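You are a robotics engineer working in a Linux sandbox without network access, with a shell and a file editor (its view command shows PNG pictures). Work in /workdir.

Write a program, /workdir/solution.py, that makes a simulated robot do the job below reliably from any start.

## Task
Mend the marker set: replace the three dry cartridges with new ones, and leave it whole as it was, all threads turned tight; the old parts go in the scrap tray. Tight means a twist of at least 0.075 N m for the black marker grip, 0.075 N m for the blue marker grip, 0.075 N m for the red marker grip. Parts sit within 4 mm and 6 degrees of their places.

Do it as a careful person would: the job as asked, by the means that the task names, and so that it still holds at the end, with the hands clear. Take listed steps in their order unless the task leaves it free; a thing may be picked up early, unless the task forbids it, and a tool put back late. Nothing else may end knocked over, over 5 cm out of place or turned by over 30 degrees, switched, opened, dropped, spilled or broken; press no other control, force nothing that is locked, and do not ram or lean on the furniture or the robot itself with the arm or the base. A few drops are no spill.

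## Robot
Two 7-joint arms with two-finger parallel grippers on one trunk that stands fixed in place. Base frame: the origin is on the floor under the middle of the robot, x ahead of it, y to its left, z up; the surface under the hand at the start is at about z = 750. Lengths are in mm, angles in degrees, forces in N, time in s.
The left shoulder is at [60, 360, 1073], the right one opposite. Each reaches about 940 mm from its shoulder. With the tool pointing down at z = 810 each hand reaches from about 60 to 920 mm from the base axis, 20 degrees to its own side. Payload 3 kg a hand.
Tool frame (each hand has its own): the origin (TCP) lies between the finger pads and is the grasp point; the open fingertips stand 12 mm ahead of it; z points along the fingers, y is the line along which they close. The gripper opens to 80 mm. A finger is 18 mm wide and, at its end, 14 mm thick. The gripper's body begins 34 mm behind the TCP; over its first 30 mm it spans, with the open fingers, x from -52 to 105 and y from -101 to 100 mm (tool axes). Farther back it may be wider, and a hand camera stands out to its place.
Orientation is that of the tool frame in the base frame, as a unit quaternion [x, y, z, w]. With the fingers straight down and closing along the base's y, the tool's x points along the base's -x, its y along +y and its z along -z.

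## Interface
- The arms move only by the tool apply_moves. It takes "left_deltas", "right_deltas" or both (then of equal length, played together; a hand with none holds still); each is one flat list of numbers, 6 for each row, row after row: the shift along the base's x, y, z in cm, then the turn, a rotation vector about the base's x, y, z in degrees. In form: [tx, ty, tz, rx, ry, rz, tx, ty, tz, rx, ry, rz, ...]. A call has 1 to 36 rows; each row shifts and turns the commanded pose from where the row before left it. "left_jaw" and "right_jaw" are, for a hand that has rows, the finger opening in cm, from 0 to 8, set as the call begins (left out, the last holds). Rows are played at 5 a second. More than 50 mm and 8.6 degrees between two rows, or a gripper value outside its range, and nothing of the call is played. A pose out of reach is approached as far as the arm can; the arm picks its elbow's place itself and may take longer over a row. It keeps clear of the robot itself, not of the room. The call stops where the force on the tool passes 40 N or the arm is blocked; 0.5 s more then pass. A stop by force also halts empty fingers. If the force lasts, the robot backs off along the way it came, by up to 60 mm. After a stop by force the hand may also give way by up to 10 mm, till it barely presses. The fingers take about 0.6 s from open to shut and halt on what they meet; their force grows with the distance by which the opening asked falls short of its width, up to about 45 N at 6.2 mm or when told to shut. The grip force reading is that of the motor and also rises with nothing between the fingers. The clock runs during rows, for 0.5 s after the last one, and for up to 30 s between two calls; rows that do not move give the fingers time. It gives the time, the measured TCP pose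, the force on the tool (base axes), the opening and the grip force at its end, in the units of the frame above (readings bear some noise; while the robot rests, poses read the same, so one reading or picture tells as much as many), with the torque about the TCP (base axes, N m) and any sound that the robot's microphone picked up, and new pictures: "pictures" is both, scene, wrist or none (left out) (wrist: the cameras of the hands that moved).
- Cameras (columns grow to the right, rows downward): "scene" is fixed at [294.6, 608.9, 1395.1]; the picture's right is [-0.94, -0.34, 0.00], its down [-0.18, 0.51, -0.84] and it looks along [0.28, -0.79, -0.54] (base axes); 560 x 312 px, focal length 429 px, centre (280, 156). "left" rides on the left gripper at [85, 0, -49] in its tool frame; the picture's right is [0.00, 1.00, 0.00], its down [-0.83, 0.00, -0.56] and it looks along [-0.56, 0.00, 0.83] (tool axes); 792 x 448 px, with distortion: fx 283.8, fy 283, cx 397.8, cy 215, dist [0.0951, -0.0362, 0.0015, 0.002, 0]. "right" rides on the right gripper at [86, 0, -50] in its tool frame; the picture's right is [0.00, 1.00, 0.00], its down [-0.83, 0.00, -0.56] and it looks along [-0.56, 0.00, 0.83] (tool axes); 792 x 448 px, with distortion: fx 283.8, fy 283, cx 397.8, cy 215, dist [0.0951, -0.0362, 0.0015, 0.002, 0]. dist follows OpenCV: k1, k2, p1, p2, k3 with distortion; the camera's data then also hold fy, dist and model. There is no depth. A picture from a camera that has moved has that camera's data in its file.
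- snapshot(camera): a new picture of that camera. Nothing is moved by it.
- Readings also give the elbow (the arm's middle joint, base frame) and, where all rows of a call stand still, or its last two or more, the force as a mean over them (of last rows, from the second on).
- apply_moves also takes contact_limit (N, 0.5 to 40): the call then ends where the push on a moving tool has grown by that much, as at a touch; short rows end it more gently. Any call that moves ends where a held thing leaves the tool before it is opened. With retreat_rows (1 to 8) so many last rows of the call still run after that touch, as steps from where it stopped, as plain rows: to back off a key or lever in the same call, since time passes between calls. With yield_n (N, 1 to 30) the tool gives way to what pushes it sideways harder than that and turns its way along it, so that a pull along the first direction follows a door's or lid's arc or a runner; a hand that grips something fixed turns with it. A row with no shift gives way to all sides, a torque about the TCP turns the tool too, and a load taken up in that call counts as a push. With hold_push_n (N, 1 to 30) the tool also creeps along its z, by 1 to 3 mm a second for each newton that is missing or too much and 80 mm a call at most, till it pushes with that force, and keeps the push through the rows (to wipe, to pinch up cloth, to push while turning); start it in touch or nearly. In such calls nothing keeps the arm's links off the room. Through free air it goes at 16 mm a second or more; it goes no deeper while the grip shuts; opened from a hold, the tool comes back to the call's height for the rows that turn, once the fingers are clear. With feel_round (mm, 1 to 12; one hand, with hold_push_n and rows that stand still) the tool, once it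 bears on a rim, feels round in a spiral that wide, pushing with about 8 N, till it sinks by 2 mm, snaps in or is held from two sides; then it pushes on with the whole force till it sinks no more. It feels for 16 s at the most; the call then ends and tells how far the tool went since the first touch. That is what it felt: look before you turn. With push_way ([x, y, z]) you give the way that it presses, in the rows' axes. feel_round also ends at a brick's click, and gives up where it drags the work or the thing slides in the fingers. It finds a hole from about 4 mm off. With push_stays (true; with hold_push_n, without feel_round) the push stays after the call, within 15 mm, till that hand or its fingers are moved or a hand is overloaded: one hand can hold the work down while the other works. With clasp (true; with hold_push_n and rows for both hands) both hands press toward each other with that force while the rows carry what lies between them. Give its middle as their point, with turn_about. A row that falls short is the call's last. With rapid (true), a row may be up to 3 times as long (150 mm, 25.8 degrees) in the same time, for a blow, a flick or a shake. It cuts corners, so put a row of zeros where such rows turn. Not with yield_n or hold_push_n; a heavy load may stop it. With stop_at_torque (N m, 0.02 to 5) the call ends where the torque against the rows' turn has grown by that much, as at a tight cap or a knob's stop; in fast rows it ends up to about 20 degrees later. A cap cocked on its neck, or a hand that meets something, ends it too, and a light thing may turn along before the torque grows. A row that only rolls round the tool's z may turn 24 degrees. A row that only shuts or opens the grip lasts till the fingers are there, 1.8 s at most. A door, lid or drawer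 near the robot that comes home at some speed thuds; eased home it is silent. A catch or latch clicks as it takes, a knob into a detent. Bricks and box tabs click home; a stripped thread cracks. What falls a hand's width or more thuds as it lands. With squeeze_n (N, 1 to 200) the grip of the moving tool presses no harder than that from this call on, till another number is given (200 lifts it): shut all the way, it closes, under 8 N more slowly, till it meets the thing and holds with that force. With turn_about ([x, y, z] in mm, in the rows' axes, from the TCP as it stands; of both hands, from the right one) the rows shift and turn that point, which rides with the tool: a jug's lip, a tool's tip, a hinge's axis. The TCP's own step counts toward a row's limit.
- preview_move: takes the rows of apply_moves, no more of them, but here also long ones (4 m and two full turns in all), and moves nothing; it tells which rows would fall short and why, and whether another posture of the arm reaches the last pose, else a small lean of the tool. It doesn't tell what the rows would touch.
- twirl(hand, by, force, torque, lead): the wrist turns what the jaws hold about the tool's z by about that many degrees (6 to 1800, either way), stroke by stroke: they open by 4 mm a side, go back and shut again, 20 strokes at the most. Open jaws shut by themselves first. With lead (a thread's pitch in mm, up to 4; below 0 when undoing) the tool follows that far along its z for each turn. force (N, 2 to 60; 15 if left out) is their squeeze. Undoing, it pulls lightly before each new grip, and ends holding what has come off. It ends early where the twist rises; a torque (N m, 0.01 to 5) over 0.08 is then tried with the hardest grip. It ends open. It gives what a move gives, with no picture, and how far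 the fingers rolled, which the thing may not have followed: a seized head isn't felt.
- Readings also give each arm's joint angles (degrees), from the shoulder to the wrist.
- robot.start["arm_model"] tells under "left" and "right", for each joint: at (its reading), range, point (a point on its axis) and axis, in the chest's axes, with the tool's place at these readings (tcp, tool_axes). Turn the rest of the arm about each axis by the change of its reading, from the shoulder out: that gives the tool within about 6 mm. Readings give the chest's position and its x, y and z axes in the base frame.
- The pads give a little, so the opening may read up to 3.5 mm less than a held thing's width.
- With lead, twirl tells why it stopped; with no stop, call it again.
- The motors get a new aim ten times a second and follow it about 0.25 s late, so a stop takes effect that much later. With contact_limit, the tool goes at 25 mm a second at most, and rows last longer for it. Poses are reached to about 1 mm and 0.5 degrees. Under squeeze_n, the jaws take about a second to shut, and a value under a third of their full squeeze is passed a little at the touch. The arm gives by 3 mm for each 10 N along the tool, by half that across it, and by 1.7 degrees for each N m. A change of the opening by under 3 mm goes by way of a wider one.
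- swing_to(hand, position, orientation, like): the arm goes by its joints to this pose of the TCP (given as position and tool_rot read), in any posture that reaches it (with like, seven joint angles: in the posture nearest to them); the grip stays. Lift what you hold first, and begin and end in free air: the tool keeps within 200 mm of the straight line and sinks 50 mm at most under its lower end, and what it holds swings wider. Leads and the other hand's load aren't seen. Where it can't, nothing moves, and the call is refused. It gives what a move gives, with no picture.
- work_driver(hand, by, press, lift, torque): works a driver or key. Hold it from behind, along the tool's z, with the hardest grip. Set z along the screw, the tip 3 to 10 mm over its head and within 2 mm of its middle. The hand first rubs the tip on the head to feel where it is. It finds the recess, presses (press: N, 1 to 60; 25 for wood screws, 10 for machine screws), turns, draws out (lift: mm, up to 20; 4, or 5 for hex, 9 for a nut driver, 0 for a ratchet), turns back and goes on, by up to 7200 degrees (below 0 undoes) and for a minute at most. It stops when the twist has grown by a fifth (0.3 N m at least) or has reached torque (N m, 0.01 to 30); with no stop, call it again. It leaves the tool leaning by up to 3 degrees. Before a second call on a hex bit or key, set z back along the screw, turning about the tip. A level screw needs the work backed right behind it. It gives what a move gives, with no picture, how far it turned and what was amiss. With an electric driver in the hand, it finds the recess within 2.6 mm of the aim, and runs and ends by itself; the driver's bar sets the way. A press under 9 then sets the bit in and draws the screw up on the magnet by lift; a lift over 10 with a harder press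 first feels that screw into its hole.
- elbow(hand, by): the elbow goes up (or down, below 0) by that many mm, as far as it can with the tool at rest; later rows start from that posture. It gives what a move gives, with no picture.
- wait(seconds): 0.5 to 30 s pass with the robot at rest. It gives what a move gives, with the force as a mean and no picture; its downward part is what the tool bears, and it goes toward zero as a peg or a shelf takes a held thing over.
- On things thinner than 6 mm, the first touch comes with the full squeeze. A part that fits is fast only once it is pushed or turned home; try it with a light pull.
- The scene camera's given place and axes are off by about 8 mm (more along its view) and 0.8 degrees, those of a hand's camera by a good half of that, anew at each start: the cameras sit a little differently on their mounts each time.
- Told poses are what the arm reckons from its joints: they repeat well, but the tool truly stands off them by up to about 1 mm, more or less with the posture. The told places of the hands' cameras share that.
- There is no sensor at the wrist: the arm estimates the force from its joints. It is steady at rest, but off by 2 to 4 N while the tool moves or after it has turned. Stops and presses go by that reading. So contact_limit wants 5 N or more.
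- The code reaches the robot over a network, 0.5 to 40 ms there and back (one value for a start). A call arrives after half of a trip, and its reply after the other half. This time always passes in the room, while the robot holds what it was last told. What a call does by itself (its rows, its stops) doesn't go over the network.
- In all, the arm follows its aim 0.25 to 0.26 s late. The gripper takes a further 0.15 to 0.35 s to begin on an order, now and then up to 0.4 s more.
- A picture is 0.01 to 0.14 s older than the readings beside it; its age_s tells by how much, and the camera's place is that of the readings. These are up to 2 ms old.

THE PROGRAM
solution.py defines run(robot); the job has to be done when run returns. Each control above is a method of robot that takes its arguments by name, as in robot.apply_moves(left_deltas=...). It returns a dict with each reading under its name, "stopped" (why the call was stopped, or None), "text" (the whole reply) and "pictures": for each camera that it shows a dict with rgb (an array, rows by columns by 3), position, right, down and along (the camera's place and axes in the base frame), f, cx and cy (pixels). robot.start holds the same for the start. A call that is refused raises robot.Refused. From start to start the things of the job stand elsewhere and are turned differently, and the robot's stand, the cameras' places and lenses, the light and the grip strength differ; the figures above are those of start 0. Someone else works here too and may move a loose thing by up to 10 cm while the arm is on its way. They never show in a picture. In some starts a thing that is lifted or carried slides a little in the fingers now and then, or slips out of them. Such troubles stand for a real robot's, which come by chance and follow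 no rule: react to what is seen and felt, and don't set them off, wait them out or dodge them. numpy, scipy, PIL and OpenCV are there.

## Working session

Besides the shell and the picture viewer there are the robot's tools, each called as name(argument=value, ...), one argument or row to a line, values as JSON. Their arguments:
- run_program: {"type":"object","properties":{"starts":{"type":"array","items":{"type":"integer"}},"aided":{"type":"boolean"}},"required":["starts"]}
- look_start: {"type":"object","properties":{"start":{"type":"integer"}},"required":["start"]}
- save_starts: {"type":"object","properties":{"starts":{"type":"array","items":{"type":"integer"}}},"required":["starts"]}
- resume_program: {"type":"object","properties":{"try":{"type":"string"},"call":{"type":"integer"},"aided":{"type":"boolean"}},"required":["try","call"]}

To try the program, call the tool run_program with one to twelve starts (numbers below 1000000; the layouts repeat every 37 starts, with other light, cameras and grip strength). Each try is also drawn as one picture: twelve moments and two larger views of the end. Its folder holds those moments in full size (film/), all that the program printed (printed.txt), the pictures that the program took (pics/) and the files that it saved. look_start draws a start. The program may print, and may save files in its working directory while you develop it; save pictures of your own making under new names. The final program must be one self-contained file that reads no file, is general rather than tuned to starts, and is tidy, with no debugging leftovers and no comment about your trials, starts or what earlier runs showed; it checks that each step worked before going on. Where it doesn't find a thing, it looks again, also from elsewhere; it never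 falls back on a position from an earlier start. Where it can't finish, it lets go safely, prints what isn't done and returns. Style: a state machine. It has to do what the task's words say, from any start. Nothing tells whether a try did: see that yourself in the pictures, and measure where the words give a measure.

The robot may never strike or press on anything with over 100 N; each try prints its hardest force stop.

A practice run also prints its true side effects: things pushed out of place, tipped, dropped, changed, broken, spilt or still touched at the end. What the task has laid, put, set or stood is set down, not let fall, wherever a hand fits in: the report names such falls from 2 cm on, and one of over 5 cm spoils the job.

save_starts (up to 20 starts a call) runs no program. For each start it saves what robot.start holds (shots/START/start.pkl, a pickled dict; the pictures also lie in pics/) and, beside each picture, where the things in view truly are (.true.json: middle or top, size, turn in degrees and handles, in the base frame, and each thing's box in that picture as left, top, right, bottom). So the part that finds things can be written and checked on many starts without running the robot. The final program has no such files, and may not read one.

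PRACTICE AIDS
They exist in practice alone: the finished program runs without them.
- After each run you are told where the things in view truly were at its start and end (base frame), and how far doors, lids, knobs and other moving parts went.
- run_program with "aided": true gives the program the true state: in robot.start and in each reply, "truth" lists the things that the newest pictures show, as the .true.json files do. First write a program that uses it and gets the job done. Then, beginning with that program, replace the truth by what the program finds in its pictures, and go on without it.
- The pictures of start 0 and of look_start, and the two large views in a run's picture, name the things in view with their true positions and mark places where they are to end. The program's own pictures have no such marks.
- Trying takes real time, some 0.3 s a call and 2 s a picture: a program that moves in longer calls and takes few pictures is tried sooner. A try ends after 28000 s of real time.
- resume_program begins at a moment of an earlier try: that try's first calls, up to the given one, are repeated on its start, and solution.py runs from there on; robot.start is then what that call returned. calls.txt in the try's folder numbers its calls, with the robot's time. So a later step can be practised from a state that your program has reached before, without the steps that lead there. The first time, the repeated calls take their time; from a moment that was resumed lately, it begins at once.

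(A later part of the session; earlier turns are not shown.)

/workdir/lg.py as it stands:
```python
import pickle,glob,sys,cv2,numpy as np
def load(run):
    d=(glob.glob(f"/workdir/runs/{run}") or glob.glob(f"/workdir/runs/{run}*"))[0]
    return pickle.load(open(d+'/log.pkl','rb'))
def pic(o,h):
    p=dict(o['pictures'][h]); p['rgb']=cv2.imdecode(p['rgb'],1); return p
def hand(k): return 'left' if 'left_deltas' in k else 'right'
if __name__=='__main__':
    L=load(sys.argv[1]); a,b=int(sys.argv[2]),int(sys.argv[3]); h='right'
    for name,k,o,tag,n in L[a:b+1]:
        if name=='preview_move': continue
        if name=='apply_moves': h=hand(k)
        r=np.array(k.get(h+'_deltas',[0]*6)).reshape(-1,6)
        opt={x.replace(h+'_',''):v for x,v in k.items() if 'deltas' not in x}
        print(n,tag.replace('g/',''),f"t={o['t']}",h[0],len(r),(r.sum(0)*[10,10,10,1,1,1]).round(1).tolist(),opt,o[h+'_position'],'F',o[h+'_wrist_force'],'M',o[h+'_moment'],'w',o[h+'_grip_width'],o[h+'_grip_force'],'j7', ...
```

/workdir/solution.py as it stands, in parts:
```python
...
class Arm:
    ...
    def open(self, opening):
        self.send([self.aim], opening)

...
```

run_program(
  starts=[49,50,51,52,53,54,55,56,57,58,59,60],
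)

```text
start 49: the program ran to its end; ended at 729 s after 422 calls; force stops 0; side effects: none; picture: runs/020_start49/film.png
truly, at the start (base frame, mm): black marker barrel middle [729.0, 3.0, 792.0], turned -90.0 degrees; ink cartridge middle [866.0, -2.0, 802.0], turned -69.0 degrees; blue marker barrel middle [729.0, -55.0, 792.0], turned -90.0 degrees; ink cartridge middle [836.0, 78.0, 802.0], turned -69.0 degrees; red marker barrel middle [729.0, -113.0, 792.0], turned -90.0 degrees; ink cartridge middle [851.0, 38.0, 802.0], turned -69.0 degrees; black marker grip middle [729.0, 3.0, 854.0], turned -90.0 degrees; black marker cap middle [729.0, 3.0, 876.0], turned -90.0 degrees; blue marker grip middle [729.0, -55.0, 854.0], turned -90.0 degrees; blue marker cap middle [729.0, -55.0, 876.0], turned -90.0 degrees; red marker grip middle [729.0, -113.0, 854.0], turned -90.0 degrees; red marker cap middle [729.0, -113.0, 876.0], turned -90.0 degrees; scrap tray top [726.0, -230.0, 754.0], turned -91.0 degrees; scrap tray middle [726.0, -230.0, 761.0], turned -91.0 degrees; cartridge holder middle [864.0, 43.0, 765.0], turned -69.0 degrees
truly, at the end (base frame, mm): black marker barrel middle [729.0, 3.0, 792.0], turned -89.0 degrees; blue marker barrel middle [729.0, -55.0, 792.0], turned -91.0 degrees; ink cartridge middle [728.0, -54.0, 806.0], turned -80.0 degrees; red marker barrel middle [729.0, -113.0, 792.0], turned -90.0 degrees; ink cartridge middle [730.0, -113.0, 806.0], turned -61.0 degrees; black marker grip middle [729.0, 3.0, 854.0], turned -68.0 degrees; black marker cap middle [729.0, 3.0, 876.0], turned -68.0 degrees; blue marker grip middle [729.0, -55.0, 854.0], turned 129.0 degrees; blue marker cap middle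 [729.0, -55.0, 876.0], turned 129.0 degrees; red marker grip middle [729.0, -113.0, 854.0], turned 169.0 degrees; red marker cap middle [729.0, -113.0, 876.0], turned 169.0 degrees; dry cartridge middle [716.0, -228.0, 760.0], turned 178.0 degrees; dry cartridge middle [735.0, -228.0, 760.0], turned 178.0 degrees; dry cartridge middle [753.0, -227.0, 760.0], turned 179.0 degrees; scrap tray top [726.0, -229.0, 754.0], turned -91.0 degrees; scrap tray middle [726.0, -229.0, 761.0], turned -91.0 degrees
SURV.#0 UNSC.blag#40 PARK.blag#64 UNSC.blug#78 PARK.blug#105 UNSC.redg#119 PARK.redg#142 FETC.blad#156 SCRA.blad#164 FETC.blud#175 SCRA.blud#183 FETC.redd#194 SCRA.redd#202 FETC.blan#213 INSE.blan#221 [held new black cartridge #224 [-3.8  0.2  2.7] turn 2.8] insert: the new black cartridge is not where it should be
RECO.blan#230 FETC.blun#242 INSE.blun#252 FETC.redn#261 INSE.redn#269 FETC.blag#278 FIT.blag#286 TIGH.blag#293 FETC.blug#321 FIT.blug#330 TIGH.blug#339 FETC.redg#367 FIT.redg#374 TIGH.redg#383 INSP.#411 red marker: mended
blue marker: mended
black marker: mended
calls 422 robot time 729.0 real 968 cpu 62

start 50: the program ran to its end; ended at 731 s after 420 calls; force stops 0; side effects: none; picture: runs/020_start50/film.png
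truly, at the start (base frame, mm): black marker barrel middle [579.0, 53.0, 792.0], turned -90.0 degrees; ink cartridge middle [656.0, 7.0, 802.0], turned -83.0 degrees; blue marker barrel middle [579.0, -5.0, 792.0], turned -90.0 degrees; ink cartridge middle [646.0, 93.0, 802.0], turned -83.0 degrees; red marker barrel middle [579.0, -63.0, 792.0], turned -90.0 degrees; ink cartridge middle [651.0, 50.0, 802.0], turned -83.0 degrees; black marker grip middle [579.0, 53.0, 854.0], turned -90.0 degrees; black marker cap middle [579.0, 53.0, 876.0], turned -90.0 degrees; blue marker grip middle [579.0, -5.0, 854.0], turned -90.0 degrees; blue marker cap middle [579.0, -5.0, 876.0], turned -90.0 degrees; red marker grip middle [579.0, -63.0, 854.0], turned -90.0 degrees; red marker cap middle [579.0, -63.0, 876.0], turned -90.0 degrees; scrap tray top [663.0, -187.0, 754.0], turned -100.0 degrees; refill holder middle [575.0, -5.0, 767.0], turned -90.0 degrees; scrap tray middle [663.0, -187.0, 761.0], turned -100.0 degrees; cartridge holder middle [665.0, 52.0, 765.0], turned -83.0 degrees
truly, at the end (base frame, mm): black marker barrel middle [580.0, 53.0, 792.0], turned -91.0 degrees; blue marker barrel middle [578.0, -5.0, 792.0], turned -92.0 degrees; red marker barrel middle [575.0, -63.0, 792.0], turned -90.0 degrees; ink cartridge middle [576.0, -63.0, 806.0], turned -84.0 degrees; black marker grip middle [580.0, 53.0, 854.0], turned -108.0 degrees; black marker cap middle [580.0, 53.0, 876.0], turned -108.0 degrees; blue marker grip middle [578.0, -5.0, 854.0], turned 120.0 degrees; blue marker cap middle [578.0, -5.0, 876.0], turned 120.0 degrees; red marker grip middle [575.0, -63.0, 854.0], turned 94.0 degrees; red marker cap middle [575.0, -63.0, 876.0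], turned 94.0 degrees; dry cartridge middle [673.0, -185.0, 760.0], turned 171.0 degrees; dry cartridge middle [637.0, -178.0, 760.0], turned 170.0 degrees; dry cartridge middle [692.0, -189.0, 760.0], turned 170.0 degrees; scrap tray top [664.0, -186.0, 754.0], turned -100.0 degrees; scrap tray middle [664.0, -186.0, 761.0], turned -100.0 degrees
truly, parts that move: pen tin lid turns from 0 (shut) to 172 (open) degrees: -0 at the start, -0 to -0 on the way, -0 at the end
SURV.#0 UNSC.blag#41 PARK.blag#65 UNSC.blug#79 PARK.blug#105 UNSC.redg#119 PARK.redg#143 FETC.blad#157 SCRA.blad#166 FETC.blud#177 SCRA.blud#185 FETC.redd#196 SCRA.redd#204 FETC.blan#215 INSE.blan#223 FETC.blun#232 INSE.blun#240 FETC.redn#249 INSE.redn#257 FETC.blag#266 FIT.blag#274 TIGH.blag#283 FETC.blug#314 FIT.blug#323 TIGH.blug#332 FETC.redg#360 FIT.redg#370 TIGH.redg#379 INSP.#409 red marker: mended
blue marker: mended
black marker: mended
calls 420 robot time 731.0 real 966 cpu 53

start 51: the program ran to its end; ended at 734 s after 426 calls; force stops 0; side effects: none; picture: runs/020_start51/film.png
truly, at the start (base frame, mm): black marker barrel middle [679.0, 53.0, 792.0], turned -90.0 degrees; ink cartridge middle [777.0, 59.0, 802.0], turned -90.0 degrees; blue marker barrel middle [679.0, -5.0, 792.0], turned -90.0 degrees; ink cartridge middle [778.0, 145.0, 802.0], turned -90.0 degrees; red marker barrel middle [679.0, -63.0, 792.0], turned -90.0 degrees; ink cartridge middle [778.0, 102.0, 802.0], turned -90.0 degrees; black marker grip middle [679.0, 53.0, 854.0], turned -90.0 degrees; black marker cap middle [679.0, 53.0, 876.0], turned -90.0 degrees; blue marker grip middle [679.0, -5.0, 854.0], turned -90.0 degrees; blue marker cap middle [679.0, -5.0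, 876.0], turned -90.0 degrees; red marker grip middle [679.0, -63.0, 854.0], turned -90.0 degrees; red marker cap middle [679.0, -63.0, 876.0], turned -90.0 degrees; scrap tray top [694.0, -207.0, 754.0], turned -96.0 degrees; scrap tray middle [694.0, -207.0, 761.0], turned -96.0 degrees; cartridge holder middle [792.0, 102.0, 765.0], turned -90.0 degrees; refill holder middle [675.0, -5.0, 767.0], turned -90.0 degrees
truly, at the end (base frame, mm): black marker barrel middle [679.0, 53.0, 792.0], turned -90.0 degrees; blue marker barrel middle [679.0, -5.0, 792.0], turned -89.0 degrees; red marker barrel middle [679.0, -63.0, 792.0], turned -89.0 degrees; ink cartridge middle [679.0, -63.0, 806.0], turned -101.0 degrees; black marker grip middle [679.0, 53.0, 854.0], turned -111.0 degrees; black marker cap middle [679.0, 53.0, 876.0], turned -111.0 degrees; blue marker grip middle [679.0, -5.0, 854.0], turned 55.0 degrees; blue marker cap middle [679.0, -5.0, 876.0], turned 55.0 degrees; red marker grip middle [679.0, -63.0, 854.0], turned 96.0 degrees; red marker cap middle [679.0, -63.0, 876.0], turned 96.0 degrees; dry cartridge middle [700.0, -204.0, 760.0], turned 172.0 degrees; dry cartridge middle [721.0, -206.0, 760.0], turned 174.0 degrees; dry cartridge middle [669.0, -200.0, 760.0], turned 173.0 degrees; scrap tray top [694.0, -205.0, 754.0], turned -96.0 degrees; scrap tray middle [694.0, -205.0, 761.0], turned -96.0 degrees
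SURV.#0 UNSC.blag#41 PARK.blag#65 UNSC.blug#79 PARK.blug#105 UNSC.redg#119 PARK.redg#142 FETC.blad#156 SCRA.blad#164 FETC.blud#175 SCRA.blud#183 FETC.redd#194 SCRA.redd#202 FETC.blan#213 INSE.blan#224 FETC.blun#233 INSE.blun#241 FETC.redn#250 INSE.redn#258 FETC.blag#267 FIT.blag#277 TIGH.blag#286 FETC.blug#318 FIT.blug#325 TIGH.blug#334 FETC.redg#364 FIT.redg#373 TIGH.redg#382 INSP.#413 red marker: mended
blue marker: mended
black marker: mended
calls 426 robot time 734.3 real 962 cpu 51

start 52: the program ran to its end; ended at 719 s after 424 calls; force stops 0; side effects: none; picture: runs/020_start52/film.png
truly, at the start (base frame, mm): black marker barrel middle [629.0, 3.0, 792.0], turned -90.0 degrees; ink cartridge middle [766.0, 0.0, 802.0], turned -77.0 degrees; blue marker barrel middle [629.0, -55.0, 792.0], turned -90.0 degrees; ink cartridge middle [747.0, 83.0, 802.0], turned -77.0 degrees; red marker barrel middle [629.0, -113.0, 792.0], turned -90.0 degrees; ink cartridge middle [756.0, 42.0, 802.0], turned -77.0 degrees; black marker grip middle [629.0, 3.0, 854.0], turned -90.0 degrees; black marker cap middle [629.0, 3.0, 876.0], turned -90.0 degrees; blue marker grip middle [629.0, -55.0, 854.0], turned -90.0 degrees; blue marker cap middle [629.0, -55.0, 876.0], turned -90.0 degrees; red marker grip middle [629.0, -113.0, 854.0], turned -90.0 degrees; red marker cap middle [629.0, -113.0, 876.0], turned -90.0 degrees; scrap tray top [738.0, -208.0, 754.0], turned -90.0 degrees; scrap tray middle [738.0, -208.0, 761.0], turned -90.0 degrees; refill holder middle [625.0, -55.0, 767.0], turned -90.0 degrees; cartridge holder middle [770.0, 45.0, 765.0], turned -77.0 degrees
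truly, at the end (base frame, mm): black marker barrel middle [629.0, 3.0, 792.0], turned -90.0 degrees; blue marker barrel middle [629.0, -55.0, 792.0], turned -90.0 degrees; red marker barrel middle [629.0, -113.0, 792.0], turned -90.0 degrees; ink cartridge middle [629.0, -114.0, 806.0], turned -95.0 degrees; black marker grip middle [629.0, 3.0, 854.0], turned 4.0 degrees; black marker cap middle [629.0, 3.0, 876.0], turned 4.0 degrees; blue marker grip middle [629.0, -55.0, 854.0], turned 98.0 degrees; blue marker cap middle [629.0, -55.0, 876.0], turned 98.0 degrees; red marker grip middle [629.0, -113.0, 854.0], turned 92.0 degrees; red marker cap middle [629.0, -113.0, 876.0], turned 92.0 degrees; dry cartridge middle [723.0, -207.0, 760.0], turned -179.0 degrees; dry cartridge middle [769.0, -205.0, 760.0], turned -180.0 degrees; dry cartridge middle [740.0, -205.0, 760.0], turned -179.0 degrees; scrap tray top [738.0, -207.0, 754.0], turned -90.0 degrees; scrap tray middle [738.0, -207.0, 761.0], turned -90.0 degrees
truly, parts that move: pen tin lid turns from 0 (shut) to 172 (open) degrees: -0 at the start, -0 to -0 on the way, -0 at the end
SURV.#0 UNSC.blag#41 PARK.blag#65 UNSC.blug#79 PARK.blug#105 UNSC.redg#119 PARK.redg#142 FETC.blad#156 SCRA.blad#164 FETC.blud#175 PPPPPSCRA.blud#188 FETC.redd#199 SCRA.redd#207 FETC.blan#218 INSE.blan#229 FETC.blun#238 INSE.blun#246 FETC.redn#255 INSE.redn#263 FETC.blag#272 FIT.blag#280 TIGH.blag#289 FETC.blug#318 FIT.blug#325 TIGH.blug#334 FETC.redg#365 FIT.redg#374 TIGH.redg#383 INSP.#413 red marker: mended
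blue marker: mended
black marker: mended
calls 424 robot time 719.0 real 900 cpu 53

start 53: the program ran to its end; ended at 697 s after 414 calls; force stops 0; side effects: none; picture: runs/020_start53/film.png
truly, at the start (base frame, mm): black marker barrel middle [729.0, 53.0, 792.0], turned -90.0 degrees; ink cartridge middle [802.0, 69.0, 802.0], turned -90.0 degrees; blue marker barrel middle [729.0, -5.0, 792.0], turned -90.0 degrees; ink cartridge middle [802.0, 155.0, 802.0], turned -90.0 degrees; red marker barrel middle [729.0, -63.0, 792.0], turned -90.0 degrees; ink cartridge middle [802.0, 112.0, 802.0], turned -90.0 degrees; black marker grip middle [729.0, 53.0, 854.0], turned -90.0 degrees; black marker cap middle [729.0, 53.0, 876.0], turned -90.0 degrees; blue marker grip middle [729.0, -5.0, 854.0], turned -90.0 degrees; blue marker cap middle [729.0, -5.0, 876.0], turned -90.0 degrees; red marker grip middle [729.0, -63.0, 854.0], turned -90.0 degrees; red marker cap middle [729.0, -63.0, 876.0], turned -90.0 degrees; scrap tray top [843.0, -87.0, 754.0], turned 60.0 degrees; cartridge holder middle [816.0, 112.0, 765.0], turned -90.0 degrees; refill holder middle [725.0, -5.0, 767.0], turned -90.0 degrees
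truly, at the end (base frame, mm): black marker barrel middle [729.0, 53.0, 792.0], turned -89.0 degrees; blue marker barrel middle [729.0, -5.0, 792.0], turned -88.0 degrees; ink cartridge middle [729.0, -5.0, 806.0], turned -80.0 degrees; red marker barrel middle [729.0, -63.0, 792.0], turned -90.0 degrees; ink cartridge middle [728.0, -63.0, 806.0], turned -103.0 degrees; black marker grip middle [729.0, 53.0, 854.0], turned -62.0 degrees; black marker cap middle [729.0, 53.0, 876.0], turned -62.0 degrees; blue marker grip middle [729.0, -5.0, 854.0], turned 130.0 degrees; blue marker cap middle [729.0, -5.0, 876.0], turned 130.0 degrees; red marker grip middle [729.0, -63.0, 854.0], turned 167.0 degrees; red marker cap middle [729.0, -63.0, 876.0], turned 167.0 degrees; dry cartridge middle [852.0, -89.0, 760.0], turned 150.0 degrees; dry cartridge middle [869.0, -96.0, 760.0], turned 150.0 degrees; dry cartridge middle [828.0, -73.0, 760.0], turned 164.0 degrees; scrap tray top [844.0, -86.0, 754.0], turned 60.0 degrees
SURV.#0 UNSC.blag#40 PARK.blag#64 UNSC.blug#78 PARK.blug#105 UNSC.redg#119 PARK.redg#142 FETC.blad#156 SCRA.blad#164 FETC.blud#175 SCRA.blud#183 FETC.redd#194 SCRA.redd#202 FETC.blan#213 INSE.blan#224 FETC.blun#233 INSE.blun#241 FETC.redn#250 INSE.redn#258 FETC.blag#267 FIT.blag#275 TIGH.blag#284 FETC.blug#312 FIT.blug#322 TIGH.blug#331 FETC.redg#359 FIT.redg#366 TIGH.redg#375 INSP.#403 red marker: mended
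blue marker: mended
black marker: mended
calls 414 robot time 697.3 real 851 cpu 50

start 54: the program ran to its end; ended at 724 s after 424 calls; force stops 0; side effects: none; picture: runs/020_start54/film.png
truly, at the start (base frame, mm): black marker barrel middle [679.0, 53.0, 792.0], turned -90.0 degrees; ink cartridge middle [784.0, 43.0, 802.0], turned -114.0 degrees; blue marker barrel middle [679.0, -5.0, 792.0], turned -90.0 degrees; ink cartridge middle [818.0, 122.0, 802.0], turned -114.0 degrees; red marker barrel middle [679.0, -63.0, 792.0], turned -90.0 degrees; ink cartridge middle [801.0, 83.0, 802.0], turned -114.0 degrees; black marker grip middle [679.0, 53.0, 854.0], turned -90.0 degrees; black marker cap middle [679.0, 53.0, 876.0], turned -90.0 degrees; blue marker grip middle [679.0, -5.0, 854.0], turned -90.0 degrees; blue marker cap middle [679.0, -5.0, 876.0], turned -90.0 degrees; red marker grip middle [679.0, -63.0, 854.0], turned -90.0 degrees; red marker cap middle [679.0, -63.0, 876.0], turned -90.0 degrees; scrap tray top [785.0, -143.0, 754.0], turned -76.0 degrees; refill holder middle [675.0, -5.0, 767.0], turned -90.0 degrees; scrap tray middle [785.0, -143.0, 761.0], turned -76.0 degrees
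truly, at the end (base frame, mm): black marker barrel middle [679.0, 53.0, 792.0], turned -89.0 degrees; blue marker barrel middle [679.0, -5.0, 792.0], turned -90.0 degrees; red marker barrel middle [679.0, -63.0, 792.0], turned -90.0 degrees; ink cartridge middle [678.0, -63.0, 806.0], turned -124.0 degrees; black marker grip middle [679.0, 53.0, 854.0], turned -114.0 degrees; black marker cap middle [679.0, 53.0, 876.0], turned -114.0 degrees; blue marker grip middle [679.0, -5.0, 854.0], turned 46.0 degrees; blue marker cap middle [679.0, -5.0, 876.0], turned 46.0 degrees; red marker grip middle [679.0, -63.0, 854.0], turned 85.0 degrees; red marker cap middle [679.0, -63.0, 876.0], turned 85.0 degrees; dry cartridge middle [775.0, -143.0, 760.0], turned -167.0 degrees; dry cartridge middle [792.0, -139.0, 760.0], turned -165.0 degrees; dry cartridge middle [760.0, -145.0, 760.0], turned -165.0 degrees; scrap tray top [785.0, -142.0, 754.0], turned -76.0 degrees
SURV.#0 UNSC.blag#40 PARK.blag#64 UNSC.blug#78 PARK.blug#105 UNSC.redg#119 PARK.redg#142 FETC.blad#156 SCRA.blad#165 FETC.blud#176 SCRA.blud#184 FETC.redd#195 SCRA.redd#203 FETC.blan#214 INSE.blan#224 FETC.blun#233 INSE.blun#241 FETC.redn#250 INSE.redn#258 FETC.blag#267 FIT.blag#277 TIGH.blag#286 FETC.blug#317 FIT.blug#324 TIGH.blug#333 FETC.redg#363 FIT.redg#372 TIGH.redg#381 INSP.#412 red marker: mended
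blue marker: mended
black marker: mended
calls 424 robot time 723.5 real 883 cpu 52

start 55: the program ran to its end; ended at 707 s after 418 calls; force stops 0; side effects: none; picture: runs/020_start55/film.png
truly, at the start (base frame, mm): black marker barrel middle [729.0, 53.0, 792.0], turned -90.0 degrees; ink cartridge middle [842.0, 56.0, 802.0], turned -81.0 degrees; blue marker barrel middle [729.0, -5.0, 792.0], turned -90.0 degrees; ink cartridge middle [829.0, 141.0, 802.0], turned -81.0 degrees; red marker barrel middle [729.0, -63.0, 792.0], turned -90.0 degrees; ink cartridge middle [836.0, 99.0, 802.0], turned -81.0 degrees; black marker grip middle [729.0, 53.0, 854.0], turned -90.0 degrees; black marker cap middle [729.0, 53.0, 876.0], turned -90.0 degrees; blue marker grip middle [729.0, -5.0, 854.0], turned -90.0 degrees; blue marker cap middle [729.0, -5.0, 876.0], turned -90.0 degrees; red marker grip middle [729.0, -63.0, 854.0], turned -90.0 degrees; red marker cap middle [729.0, -63.0, 876.0], turned -90.0 degrees; scrap tray top [770.0, -187.0, 754.0], turned 111.0 degrees; scrap tray middle [770.0, -187.0, 761.0], turned 111.0 degrees; refill holder middle [725.0, -5.0, 767.0], turned -90.0 degrees
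truly, at the end (base frame, mm): black marker barrel middle [729.0, 53.0, 792.0], turned -90.0 degrees; blue marker barrel middle [729.0, -5.0, 792.0], turned -87.0 degrees; ink cartridge middle [730.0, -5.0, 806.0], turned -77.0 degrees; red marker barrel middle [729.0, -63.0, 792.0], turned -88.0 degrees; ink cartridge middle [729.0, -63.0, 806.0], turned -86.0 degrees; black marker grip middle [729.0, 53.0, 854.0], turned -66.0 degrees; black marker cap middle [729.0, 53.0, 876.0], turned -66.0 degrees; blue marker grip middle [729.0, -5.0, 854.0], turned 158.0 degrees; blue marker cap middle [729.0, -5.0, 876.0], turned 158.0 degrees; red marker grip middle [729.0, -63.0, 854.0], turned 167.0 degrees; red marker cap middle [729.0, -63.0, 876.0], turned 167.0 degrees; dry cartridge middle [762.0, -191.0, 760.0], turned -159.0 degrees; dry cartridge middle [778.0, -183.0, 760.0], turned -159.0 degrees; dry cartridge middle [746.0, -194.0, 760.0], turned -158.0 degrees; scrap tray top [769.0, -186.0, 754.0], turned 111.0 degrees; scrap tray middle [769.0, -186.0, 761.0], turned 111.0 degrees
SURV.#0 UNSC.blag#40 PARK.blag#64 UNSC.blug#80 PARK.blug#107 UNSC.redg#121 PARK.redg#144 FETC.blad#158 SCRA.blad#166 FETC.blud#177 SCRA.blud#185 FETC.redd#196 SCRA.redd#204 FETC.blan#215 INSE.blan#226 FETC.blun#235 INSE.blun#243 FETC.redn#252 INSE.redn#260 FETC.blag#269 FIT.blag#277 TIGH.blag#286 FETC.blug#315 FIT.blug#326 TIGH.blug#335 FETC.redg#363 FIT.redg#370 TIGH.redg#379 INSP.#407 red marker: mended
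blue marker: mended
black marker: mended
calls 418 robot time 707.2 real 910 cpu 50

start 56: the program ran to its end; ended at 677 s after 409 calls; force stops 0; side effects: none; picture: runs/020_start56/film.png
truly, at the start (base frame, mm): black marker barrel middle [729.0, 153.0, 792.0], turned -90.0 degrees; ink cartridge middle [843.0, 147.0, 802.0], turned -77.0 degrees; blue marker barrel middle [729.0, 95.0, 792.0], turned -90.0 degrees; ink cartridge middle [824.0, 231.0, 802.0], turned -77.0 degrees; red marker barrel middle [729.0, 37.0, 792.0], turned -90.0 degrees; ink cartridge middle [834.0, 189.0, 802.0], turned -77.0 degrees; black marker grip middle [729.0, 153.0, 854.0], turned -90.0 degrees; black marker cap middle [729.0, 153.0, 876.0], turned -90.0 degrees; blue marker grip middle [729.0, 95.0, 854.0], turned -90.0 degrees; blue marker cap middle [729.0, 95.0, 876.0], turned -90.0 degrees; red marker grip middle [729.0, 37.0, 854.0], turned -90.0 degrees; red marker cap middle [729.0, 37.0, 876.0], turned -90.0 degrees; scrap tray top [838.0, -47.0, 754.0], turned -83.0 degrees; refill holder middle [725.0, 95.0, 767.0], turned -90.0 degrees; scrap tray middle [838.0, -47.0, 761.0], turned -83.0 degrees
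truly, at the end (base frame, mm): black marker barrel middle [729.0, 153.0, 792.0], turned -90.0 degrees; blue marker barrel middle [729.0, 94.0, 792.0], turned -90.0 degrees; red marker barrel middle [729.0, 37.0, 792.0], turned -89.0 degrees; black marker grip middle [729.0, 153.0, 854.0], turned -71.0 degrees; black marker cap middle [729.0, 153.0, 876.0], turned -71.0 degrees; blue marker grip middle [729.0, 94.0, 854.0], turned -171.0 degrees; blue marker cap middle [729.0, 94.0, 876.0], turned -171.0 degrees; red marker grip middle [729.0, 36.0, 854.0], turned 48.0 degrees; red marker cap middle [729.0, 36.0, 876.0], turned 48.0 degrees; dry cartridge middle [864.0, -48.0, 760.0], turned 168.0 degrees; dry cartridge middle [811.0, -46.0, 760.0], turned -9.0 degrees; dry cartridge middle [826.0, -46.0, 760.0], turned 169.0 degrees; scrap tray top [839.0, -46.0, 754.0], turned -83.0 degrees
SURV.#0 UNSC.blag#39 PARK.blag#63 UNSC.blug#77 PARK.blug#100 UNSC.redg#114 PARK.redg#137 FETC.blad#151 SCRA.blad#161 FETC.blud#172 SCRA.blud#180 FETC.redd#191 SCRA.redd#199 FETC.blan#210 INSE.blan#221 FETC.blun#230 INSE.blun#238 FETC.redn#247 INSE.redn#255 FETC.blag#264 FIT.blag#272 TIGH.blag#281 FETC.blug#310 FIT.blug#317 TIGH.blug#326 FETC.redg#354 FIT.redg#361 TIGH.redg#370 INSP.#398 red marker: mended
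blue marker: mended
black marker: mended
calls 409 robot time 676.6 real 855 cpu 47

start 57: the program ran to its end; ended at 731 s after 425 calls; force stops 0; side effects: none; picture: runs/020_start57/film.png
truly, at the start (base frame, mm): black marker barrel middle [629.0, 53.0, 792.0], turned -90.0 degrees; ink cartridge middle [769.0, 35.0, 802.0], turned -69.0 degrees; blue marker barrel middle [629.0, -5.0, 792.0], turned -90.0 degrees; ink cartridge middle [738.0, 115.0, 802.0], turned -69.0 degrees; red marker barrel middle [629.0, -63.0, 792.0], turned -90.0 degrees; ink cartridge middle [753.0, 75.0, 802.0], turned -69.0 degrees; black marker grip middle [629.0, 53.0, 854.0], turned -90.0 degrees; black marker cap middle [629.0, 53.0, 876.0], turned -90.0 degrees; blue marker grip middle [629.0, -5.0, 854.0], turned -90.0 degrees; blue marker cap middle [629.0, -5.0, 876.0], turned -90.0 degrees; red marker grip middle [629.0, -63.0, 854.0], turned -90.0 degrees; red marker cap middle [629.0, -63.0, 876.0], turned -90.0 degrees; scrap tray top [730.0, -122.0, 754.0], turned -97.0 degrees; scrap tray middle [730.0, -122.0, 761.0], turned -97.0 degrees; refill holder middle [625.0, -5.0, 767.0], turned -90.0 degrees; cartridge holder middle [766.0, 80.0, 765.0], turned -69.0 degrees
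truly, at the end (base frame, mm): black marker barrel middle [630.0, 53.0, 792.0], turned -92.0 degrees; blue marker barrel middle [629.0, -5.0, 792.0], turned -89.0 degrees; red marker barrel middle [629.0, -63.0, 792.0], turned -89.0 degrees; ink cartridge middle [629.0, -63.0, 806.0], turned -88.0 degrees; black marker grip middle [630.0, 53.0, 854.0], turned -105.0 degrees; black marker cap middle [630.0, 53.0, 876.0], turned -105.0 degrees; blue marker grip middle [629.0, -5.0, 854.0], turned 162.0 degrees; blue marker cap middle [629.0, -5.0, 876.0], turned 162.0 degrees; red marker grip middle [629.0, -63.0, 854.0], turned 80.0 degrees; red marker cap middle [629.0, -63.0, 876.0], turned 80.0 degrees; dry cartridge middle [723.0, -120.0, 760.0], turned 173.0 degrees; dry cartridge middle [758.0, -122.0, 760.0], turned 173.0 degrees; dry cartridge middle [703.0, -115.0, 760.0], turned 173.0 degrees; scrap tray top [730.0, -121.0, 754.0], turned -97.0 degrees
truly, parts that move: pen tin lid turns from 0 (shut) to 172 (open) degrees: -0 at the start, -0 to -0 on the way, -0 at the end
SURV.#0 UNSC.blag#41 PARK.blag#65 UNSC.blug#79 PARK.blug#105 UNSC.redg#119 PARK.redg#142 FETC.blad#156 SCRA.blad#164 FETC.blud#175 SCRA.blud#183 FETC.redd#194 SCRA.redd#202 FETC.blan#213 INSE.blan#224 FETC.blun#233 INSE.blun#241 FETC.redn#250 INSE.redn#259 FETC.blag#268 FIT.blag#278 TIGH.blag#287 FETC.blug#319 FIT.blug#328 TIGH.blug#337 FETC.redg#366 FIT.redg#375 TIGH.redg#384 INSP.#414 red marker: mended
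blue marker: mended
black marker: mended
calls 425 robot time 731.0 real 958 cpu 54

start 58: the program ran to its end; ended at 706 s after 417 calls; force stops 0; side effects: none; picture: runs/020_start58/film.png
truly, at the start (base frame, mm): black marker barrel middle [679.0, -47.0, 792.0], turned -90.0 degrees; ink cartridge middle [754.0, -86.0, 802.0], turned -97.0 degrees; blue marker barrel middle [679.0, -105.0, 792.0], turned -90.0 degrees; ink cartridge middle [765.0, 0.0, 802.0], turned -97.0 degrees; red marker barrel middle [679.0, -163.0, 792.0], turned -90.0 degrees; ink cartridge middle [759.0, -43.0, 802.0], turned -97.0 degrees; black marker grip middle [679.0, -47.0, 854.0], turned -90.0 degrees; black marker cap middle [679.0, -47.0, 876.0], turned -90.0 degrees; blue marker grip middle [679.0, -105.0, 854.0], turned -90.0 degrees; blue marker cap middle [679.0, -105.0, 876.0], turned -90.0 degrees; red marker grip middle [679.0, -163.0, 854.0], turned -90.0 degrees; red marker cap middle [679.0, -163.0, 876.0], turned -90.0 degrees; scrap tray top [704.0, -295.0, 754.0], turned -104.0 degrees; scrap tray middle [704.0, -295.0, 761.0], turned -104.0 degrees; cartridge holder middle [773.0, -45.0, 765.0], turned -97.0 degrees; refill holder middle [675.0, -105.0, 767.0], turned -90.0 degrees
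truly, at the end (base frame, mm): black marker barrel middle [680.0, -47.0, 792.0], turned -88.0 degrees; ink cartridge middle [680.0, -47.0, 806.0], turned -154.0 degrees; blue marker barrel middle [680.0, -106.0, 792.0], turned -90.0 degrees; ink cartridge middle [679.0, -106.0, 806.0], turned -118.0 degrees; red marker barrel middle [679.0, -163.0, 792.0], turned -90.0 degrees; ink cartridge middle [680.0, -163.0, 806.0], turned -70.0 degrees; black marker grip middle [680.0, -47.0, 854.0], turned -134.0 degrees; black marker cap middle [680.0, -47.0, 876.0], turned -134.0 degrees; blue marker grip middle [680.0, -106.0, 854.0], turned 173.0 degrees; blue marker cap middle [680.0, -106.0, 876.0], turned 173.0 degrees; red marker grip middle [679.0, -163.0, 854.0], turned 173.0 degrees; red marker cap middle [679.0, -163.0, 876.0], turned 173.0 degrees; dry cartridge middle [709.0, -294.0, 760.0], turned 168.0 degrees; dry cartridge middle [731.0, -299.0, 760.0], turned 166.0 degrees; dry cartridge middle [679.0, -286.0, 760.0], turned 168.0 degrees; scrap tray top [704.0, -294.0, 754.0], turned -104.0 degrees
SURV.#0 UNSC.blag#41 PARK.blag#67 UNSC.blug#81 PARK.blug#104 UNSC.redg#118 PARK.redg#142 FETC.blad#156 SCRA.blad#164 FETC.blud#175 PPPPPSCRA.blud#188 FETC.redd#199 SCRA.redd#207 FETC.blan#218 INSE.blan#226 FETC.blun#235 INSE.blun#243 FETC.redn#252 INSE.redn#260 FETC.blag#269 FIT.blag#279 TIGH.blag#288 FETC.blug#319 FIT.blug#326 TIGH.blug#335 FETC.redg#363 FIT.redg#370 TIGH.redg#377 INSP.#405 red marker: mended
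blue marker: mended
black marker: mended
calls 417 robot time 705.5 real 911 cpu 53

start 59: the program ran to its end; ended at 741 s after 432 calls; force stops 0; side effects: none; picture: runs/020_start59/film.png
truly, at the start (base frame, mm): black marker barrel middle [579.0, 3.0, 792.0], turned -90.0 degrees; ink cartridge middle [701.0, 6.0, 802.0], turned -77.0 degrees; blue marker barrel middle [579.0, -55.0, 792.0], turned -90.0 degrees; ink cartridge middle [681.0, 89.0, 802.0], turned -77.0 degrees; red marker barrel middle [579.0, -113.0, 792.0], turned -90.0 degrees; ink cartridge middle [691.0, 47.0, 802.0], turned -77.0 degrees; black marker grip middle [579.0, 3.0, 854.0], turned -90.0 degrees; black marker cap middle [579.0, 3.0, 876.0], turned -90.0 degrees; blue marker grip middle [579.0, -55.0, 854.0], turned -90.0 degrees; blue marker cap middle [579.0, -55.0, 876.0], turned -90.0 degrees; red marker grip middle [579.0, -113.0, 854.0], turned -90.0 degrees; red marker cap middle [579.0, -113.0, 876.0], turned -90.0 degrees; scrap tray top [671.0, -214.0, 754.0], turned -91.0 degrees; scrap tray middle [671.0, -214.0, 761.0], turned -91.0 degrees; cartridge holder middle [705.0, 51.0, 765.0], turned -77.0 degrees; refill holder middle [575.0, -55.0, 767.0], turned -90.0 degrees
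truly, at the end (base frame, mm): black marker barrel middle [579.0, 3.0, 792.0], turned -91.0 degrees; blue marker barrel middle [579.0, -55.0, 792.0], turned -88.0 degrees; red marker barrel middle [579.0, -113.0, 792.0], turned -87.0 degrees; ink cartridge middle [579.0, -113.0, 806.0], turned -76.0 degrees; black marker grip middle [579.0, 3.0, 854.0], turned -103.0 degrees; black marker cap middle [579.0, 3.0, 876.0], turned -103.0 degrees; blue marker grip middle [579.0, -55.0, 854.0], turned 68.0 degrees; blue marker cap middle [579.0, -55.0, 876.0], turned 68.0 degrees; red marker grip middle [579.0, -113.0, 854.0], turned 89.0 degrees; red marker cap middle [579.0, -113.0, 876.0], turned 89.0 degrees; dry cartridge middle [681.0, -215.0, 760.0], turned 179.0 degrees; dry cartridge middle [661.0, -210.0, 760.0], turned 178.0 degrees; dry cartridge middle [639.0, -210.0, 760.0], turned 177.0 degrees; scrap tray top [671.0, -214.0, 754.0], turned -91.0 degrees; scrap tray middle [671.0, -214.0, 761.0], turned -91.0 degrees
truly, parts that move: pen tin lid turns from 0 (shut) to 172 (open) degrees: -0 at the start, -0 to -0 on the way, -0 at the end
SURV.#0 UNSC.blag#42 PARK.blag#66 UNSC.blug#80 PARK.blug#106 UNSC.redg#120 PARK.redg#144 FETC.blad#158 SCRA.blad#167 FETC.blud#178 SCRA.blud#186 FETC.redd#197 SCRA.redd#205 FETC.blan#216 INSE.blan#224 FETC.blun#233 INSE.blun#244 FETC.redn#253 INSE.redn#261 FETC.blag#270 FIT.blag#281 TIGH.blag#290 FETC.blug#322 FIT.blug#329 TIGH.blug#338 FETC.redg#369 FIT.redg#378 TIGH.redg#387 INSP.#418 red marker: mended
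blue marker: mended
black marker: mended
calls 432 robot time 740.6 real 981 cpu 53

start 60: the program ran to its end; ended at 753 s after 432 calls; force stops 0; side effects: none; picture: runs/020_start60/film.png
truly, at the start (base frame, mm): black marker barrel middle [579.0, 3.0, 792.0], turned -90.0 degrees; ink cartridge middle [696.0, -30.0, 802.0], turned -70.0 degrees; blue marker barrel middle [579.0, -55.0, 792.0], turned -90.0 degrees; ink cartridge middle [666.0, 50.0, 802.0], turned -70.0 degrees; red marker barrel middle [579.0, -113.0, 792.0], turned -90.0 degrees; ink cartridge middle [681.0, 10.0, 802.0], turned -70.0 degrees; black marker grip middle [579.0, 3.0, 854.0], turned -90.0 degrees; black marker cap middle [579.0, 3.0, 876.0], turned -90.0 degrees; blue marker grip middle [579.0, -55.0, 854.0], turned -90.0 degrees; blue marker cap middle [579.0, -55.0, 876.0], turned -90.0 degrees; red marker grip middle [579.0, -113.0, 854.0], turned -90.0 degrees; red marker cap middle [579.0, -113.0, 876.0], turned -90.0 degrees; scrap tray top [636.0, -238.0, 754.0], turned -96.0 degrees; cartridge holder middle [694.0, 15.0, 765.0], turned -70.0 degrees; scrap tray middle [636.0, -238.0, 761.0], turned -96.0 degrees; refill holder middle [575.0, -55.0, 767.0], turned -90.0 degrees
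truly, at the end (base frame, mm): black marker barrel middle [579.0, 3.0, 792.0], turned -89.0 degrees; blue marker barrel middle [579.0, -55.0, 792.0], turned -90.0 degrees; red marker barrel middle [579.0, -113.0, 792.0], turned -89.0 degrees; ink cartridge middle [578.0, -113.0, 806.0], turned -78.0 degrees; black marker grip middle [579.0, 3.0, 854.0], turned -106.0 degrees; black marker cap middle [579.0, 3.0, 876.0], turned -106.0 degrees; blue marker grip middle [579.0, -55.0, 854.0], turned 86.0 degrees; blue marker cap middle [579.0, -55.0, 876.0], turned 86.0 degrees; red marker grip middle [579.0, -113.0, 854.0], turned 78.0 degrees; red marker cap middle [579.0, -113.0, 876.0], turned 78.0 degrees; dry cartridge middle [643.0, -236.0, 760.0], turned 175.0 degrees; dry cartridge middle [664.0, -237.0, 760.0], turned 173.0 degrees; dry cartridge middle [620.0, -233.0, 760.0], turned 175.0 degrees; scrap tray top [636.0, -237.0, 754.0], turned -96.0 degrees; scrap tray middle [636.0, -237.0, 761.0], turned -96.0 degrees
truly, parts that move: pen tin lid turns from 0 (shut) to 172 (open) degrees: -0 at the start, -0 to -0 on the way, -0 at the end
SURV.#0 UNSC.blag#42 PARK.blag#66 UNSC.blug#80 PARK.blug#107 UNSC.redg#121 PARK.redg#145 FETC.blad#159 SCRA.blad#168 FETC.blud#179 SCRA.blud#187 FETC.redd#198 SCRA.redd#206 FETC.blan#217 INSE.blan#225 FETC.blun#234 INSE.blun#242 FETC.redn#251 INSE.redn#262 FETC.blag#271 FIT.blag#282 TIGH.blag#291 FETC.blug#323 FIT.blug#330 TIGH.blug#339 FETC.redg#369 FIT.redg#378 TIGH.redg#387 INSP.#418 red marker: mended
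blue marker: mended
black marker: mended
calls 432 robot time 753.2 real 972 cpu 59
```

```bash
cd /workdir; cp -r src src_020; cp solution.py solution_dev_020.py; python3 - <<'E'
import pickle,numpy as np
np.set_printoptions(precision=1,suppress=True,linewidth=200)
F=pickle.load(open('runs/020_start49/fits.pkl','rb'))
for f in F:
    if 221<=f[0]<=241: print(f[:7],np.round(f[7],1))
print()
from lg import load
L=load('020_start50'); F=pickle.load(open('runs/020_start50/fits.pkl','rb'))
last=None
for f in F:
    if f[2]=='holder' and f[0]>40: print(f[0],L[f[0]][3].replace('g/','')[:34],f[3:6],f[6],np.round(f[7],1))
E
```

```text
(224, 'held', 'new black cartridge', 1, 0, 0, array([-3.8,  0.2,  2.7])) [61.9  0.2 56.5]
(224, 'fit_flat', 'holder', 1, 0.85, 178, array([ 1.4,  0.3,  0.3, -0.1])) [729.6 -53.5 749.6]
(230, 'fit_flat', 'holder', 1, 0.52, 307, array([-0.9, -1.9,  1.1, -0.6])) [728.7 -55.4 750.4]
(230, 'fit_stick', 'new black cartridge', 1, 0.16, 35, array([-0.8,  1.2,  0.5])) [728.2   3.7 759.2]

41 survey/look_from/look (3, 0.81, 1080) [-0.3  0.   0.1 -0.1] [579.   -5.5 748.4]
41 survey/look_from/look (3, 0.81, 1082) [ 0.   0.   0.1 -0. ] [579.   -5.5 748.3]
41 survey/look_from/look (3, 0.81, 1082) [-0.  -0.   0.1  0. ] [579.   -5.5 748.3]
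41 survey/look_from/look (3, 0.81, 1082) [ 0.   0.   0.1 -0. ] [579.1  -5.5 748.3]
50 black.grip:unscrew/take/find/move (3, 0.88, 1503) [ 0.1 -0.1  0.  -0. ] [579.2  -5.6 748.3]
71 black.grip:park/look (1, 0.9, 331) [-0.3 -0.3  0.  -0.1] [578.9  -5.9 748.3]
90 blue.grip:unscrew/take/find/move (3, 0.8, 1481) [-0.7  1.1 -0.1  0.1] [578.3  -4.8 748.2]
111 blue.grip:park/look (1, 0.87, 160) [-0.2  0.1  0.2  0. ] [578.1  -4.7 748.4]
128 red.grip:unscrew/take/find/move (3, 0.76, 1167) [0.1 0.1 0.1 0.1] [578.2  -4.6 748.3]
149 red.grip:park/look (1, 0.82, 293) [-0.5 -0.2  0.2  0. ] [577.7  -4.8 748.4]
162 black.dry:fetch/take/find/look (1, 0.78, 264) [ 1.4  0.2  0.9 -0.1] [579.1  -4.6 749.2]
181 blue.dry:fetch/take/find/look (1, 0.65, 124) [-0.6  0.5 -0.   0. ] [578.6  -4.  748.2]
200 red.dry:fetch/take/find/look (1, 0.68, 187) [ 0.2 -1.   0.7  0.1] [578.7  -5.  748.9]
226 black.new:insert/look (1, 0.78, 209) [-0.8  0.4 -0.  -0.1] [578.   -4.7 748.2]
232 black.new:insert/find/look (1, 0.82, 351) [ 0.   0.5 -0.4  0. ] [578.   -4.2 747.8]
243 blue.new:insert/look (1, 0.8, 242) [-0.3 -0.3  0.3  0.3] [577.6  -4.5 748.5]
249 blue.new:insert/find/look (1, 0.79, 411) [ 0.7  0.4 -0.5 -0.2] [578.3  -4.1 747.8]
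260 red.new:insert/look (1, 0.82, 259) [-0.6 -0.3 -0.   0.1] [577.7  -4.4 748.2]
266 red.new:insert/find/look (1, 0.8, 458) [ 0.5  0.4 -0.4 -0.2] [578.2  -4.  747.8]
277 black.grip:fit/look (1, 0.81, 368) [ 0.1  0.2 -0.9 -0. ] [578.3  -3.9 747.4]
294 black.grip:tighten/take/find/move (3, 0.82, 1032) [ 0.6 -1.5 -0.3 -0.1] [579.   -5.4 747.9]
314 black.grip:tighten/find/look (1, 0.89, 313) [ 1.  -0.5 -0.3 -0.6] [579.9  -5.9 747.9]
326 blue.grip:fit/look (1, 0.77, 437) [-0.8  1.4 -0.4  0.1] [579.1  -4.5 747.8]
340 blue.grip:tighten/take/find/move (3, 0.77, 1472) [-0.  -0.6 -0.3 -0. ] [579.1  -5.1 747.9]
360 blue.grip:tighten/find/look (1, 0.81, 417) [-0.5  0.1 -0.2 -0.4] [578.6  -5.  748. ]
373 red.grip:fit/look (1, 0.75, 522) [ 0.7 -0.5  0.2  0.2] [579.3  -5.6 748.5]
389 red.grip:tighten/take/find/move (3, 0.75, 1586) [-1.   0.7 -0.1 -0.2] [578.4  -4.9 748.1]
409 red.grip:tighten/find/look (1, 0.87, 366) [-1.3 -0.1 -0.7 -1.2] [577.   -5.  747.6]
418 inspect/look_from/look (3, 0.75, 1121) [-0.1 -0.1 -0.4  0.1] [577.   -5.1 747.8]
418 inspect/look_from/look (3, 0.75, 1121) [-0.  -0.  -0.4  0. ] [576.9  -5.1 747.8]
418 inspect/look_from/look (3, 0.75, 1121) [ 0.   0.  -0.4 -0. ] [576.9  -5.1 747.8]
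418 inspect/look_from/look (3, 0.75, 1121) [ 0.   0.  -0.4 -0. ] [576.9  -5.1 747.8]
```

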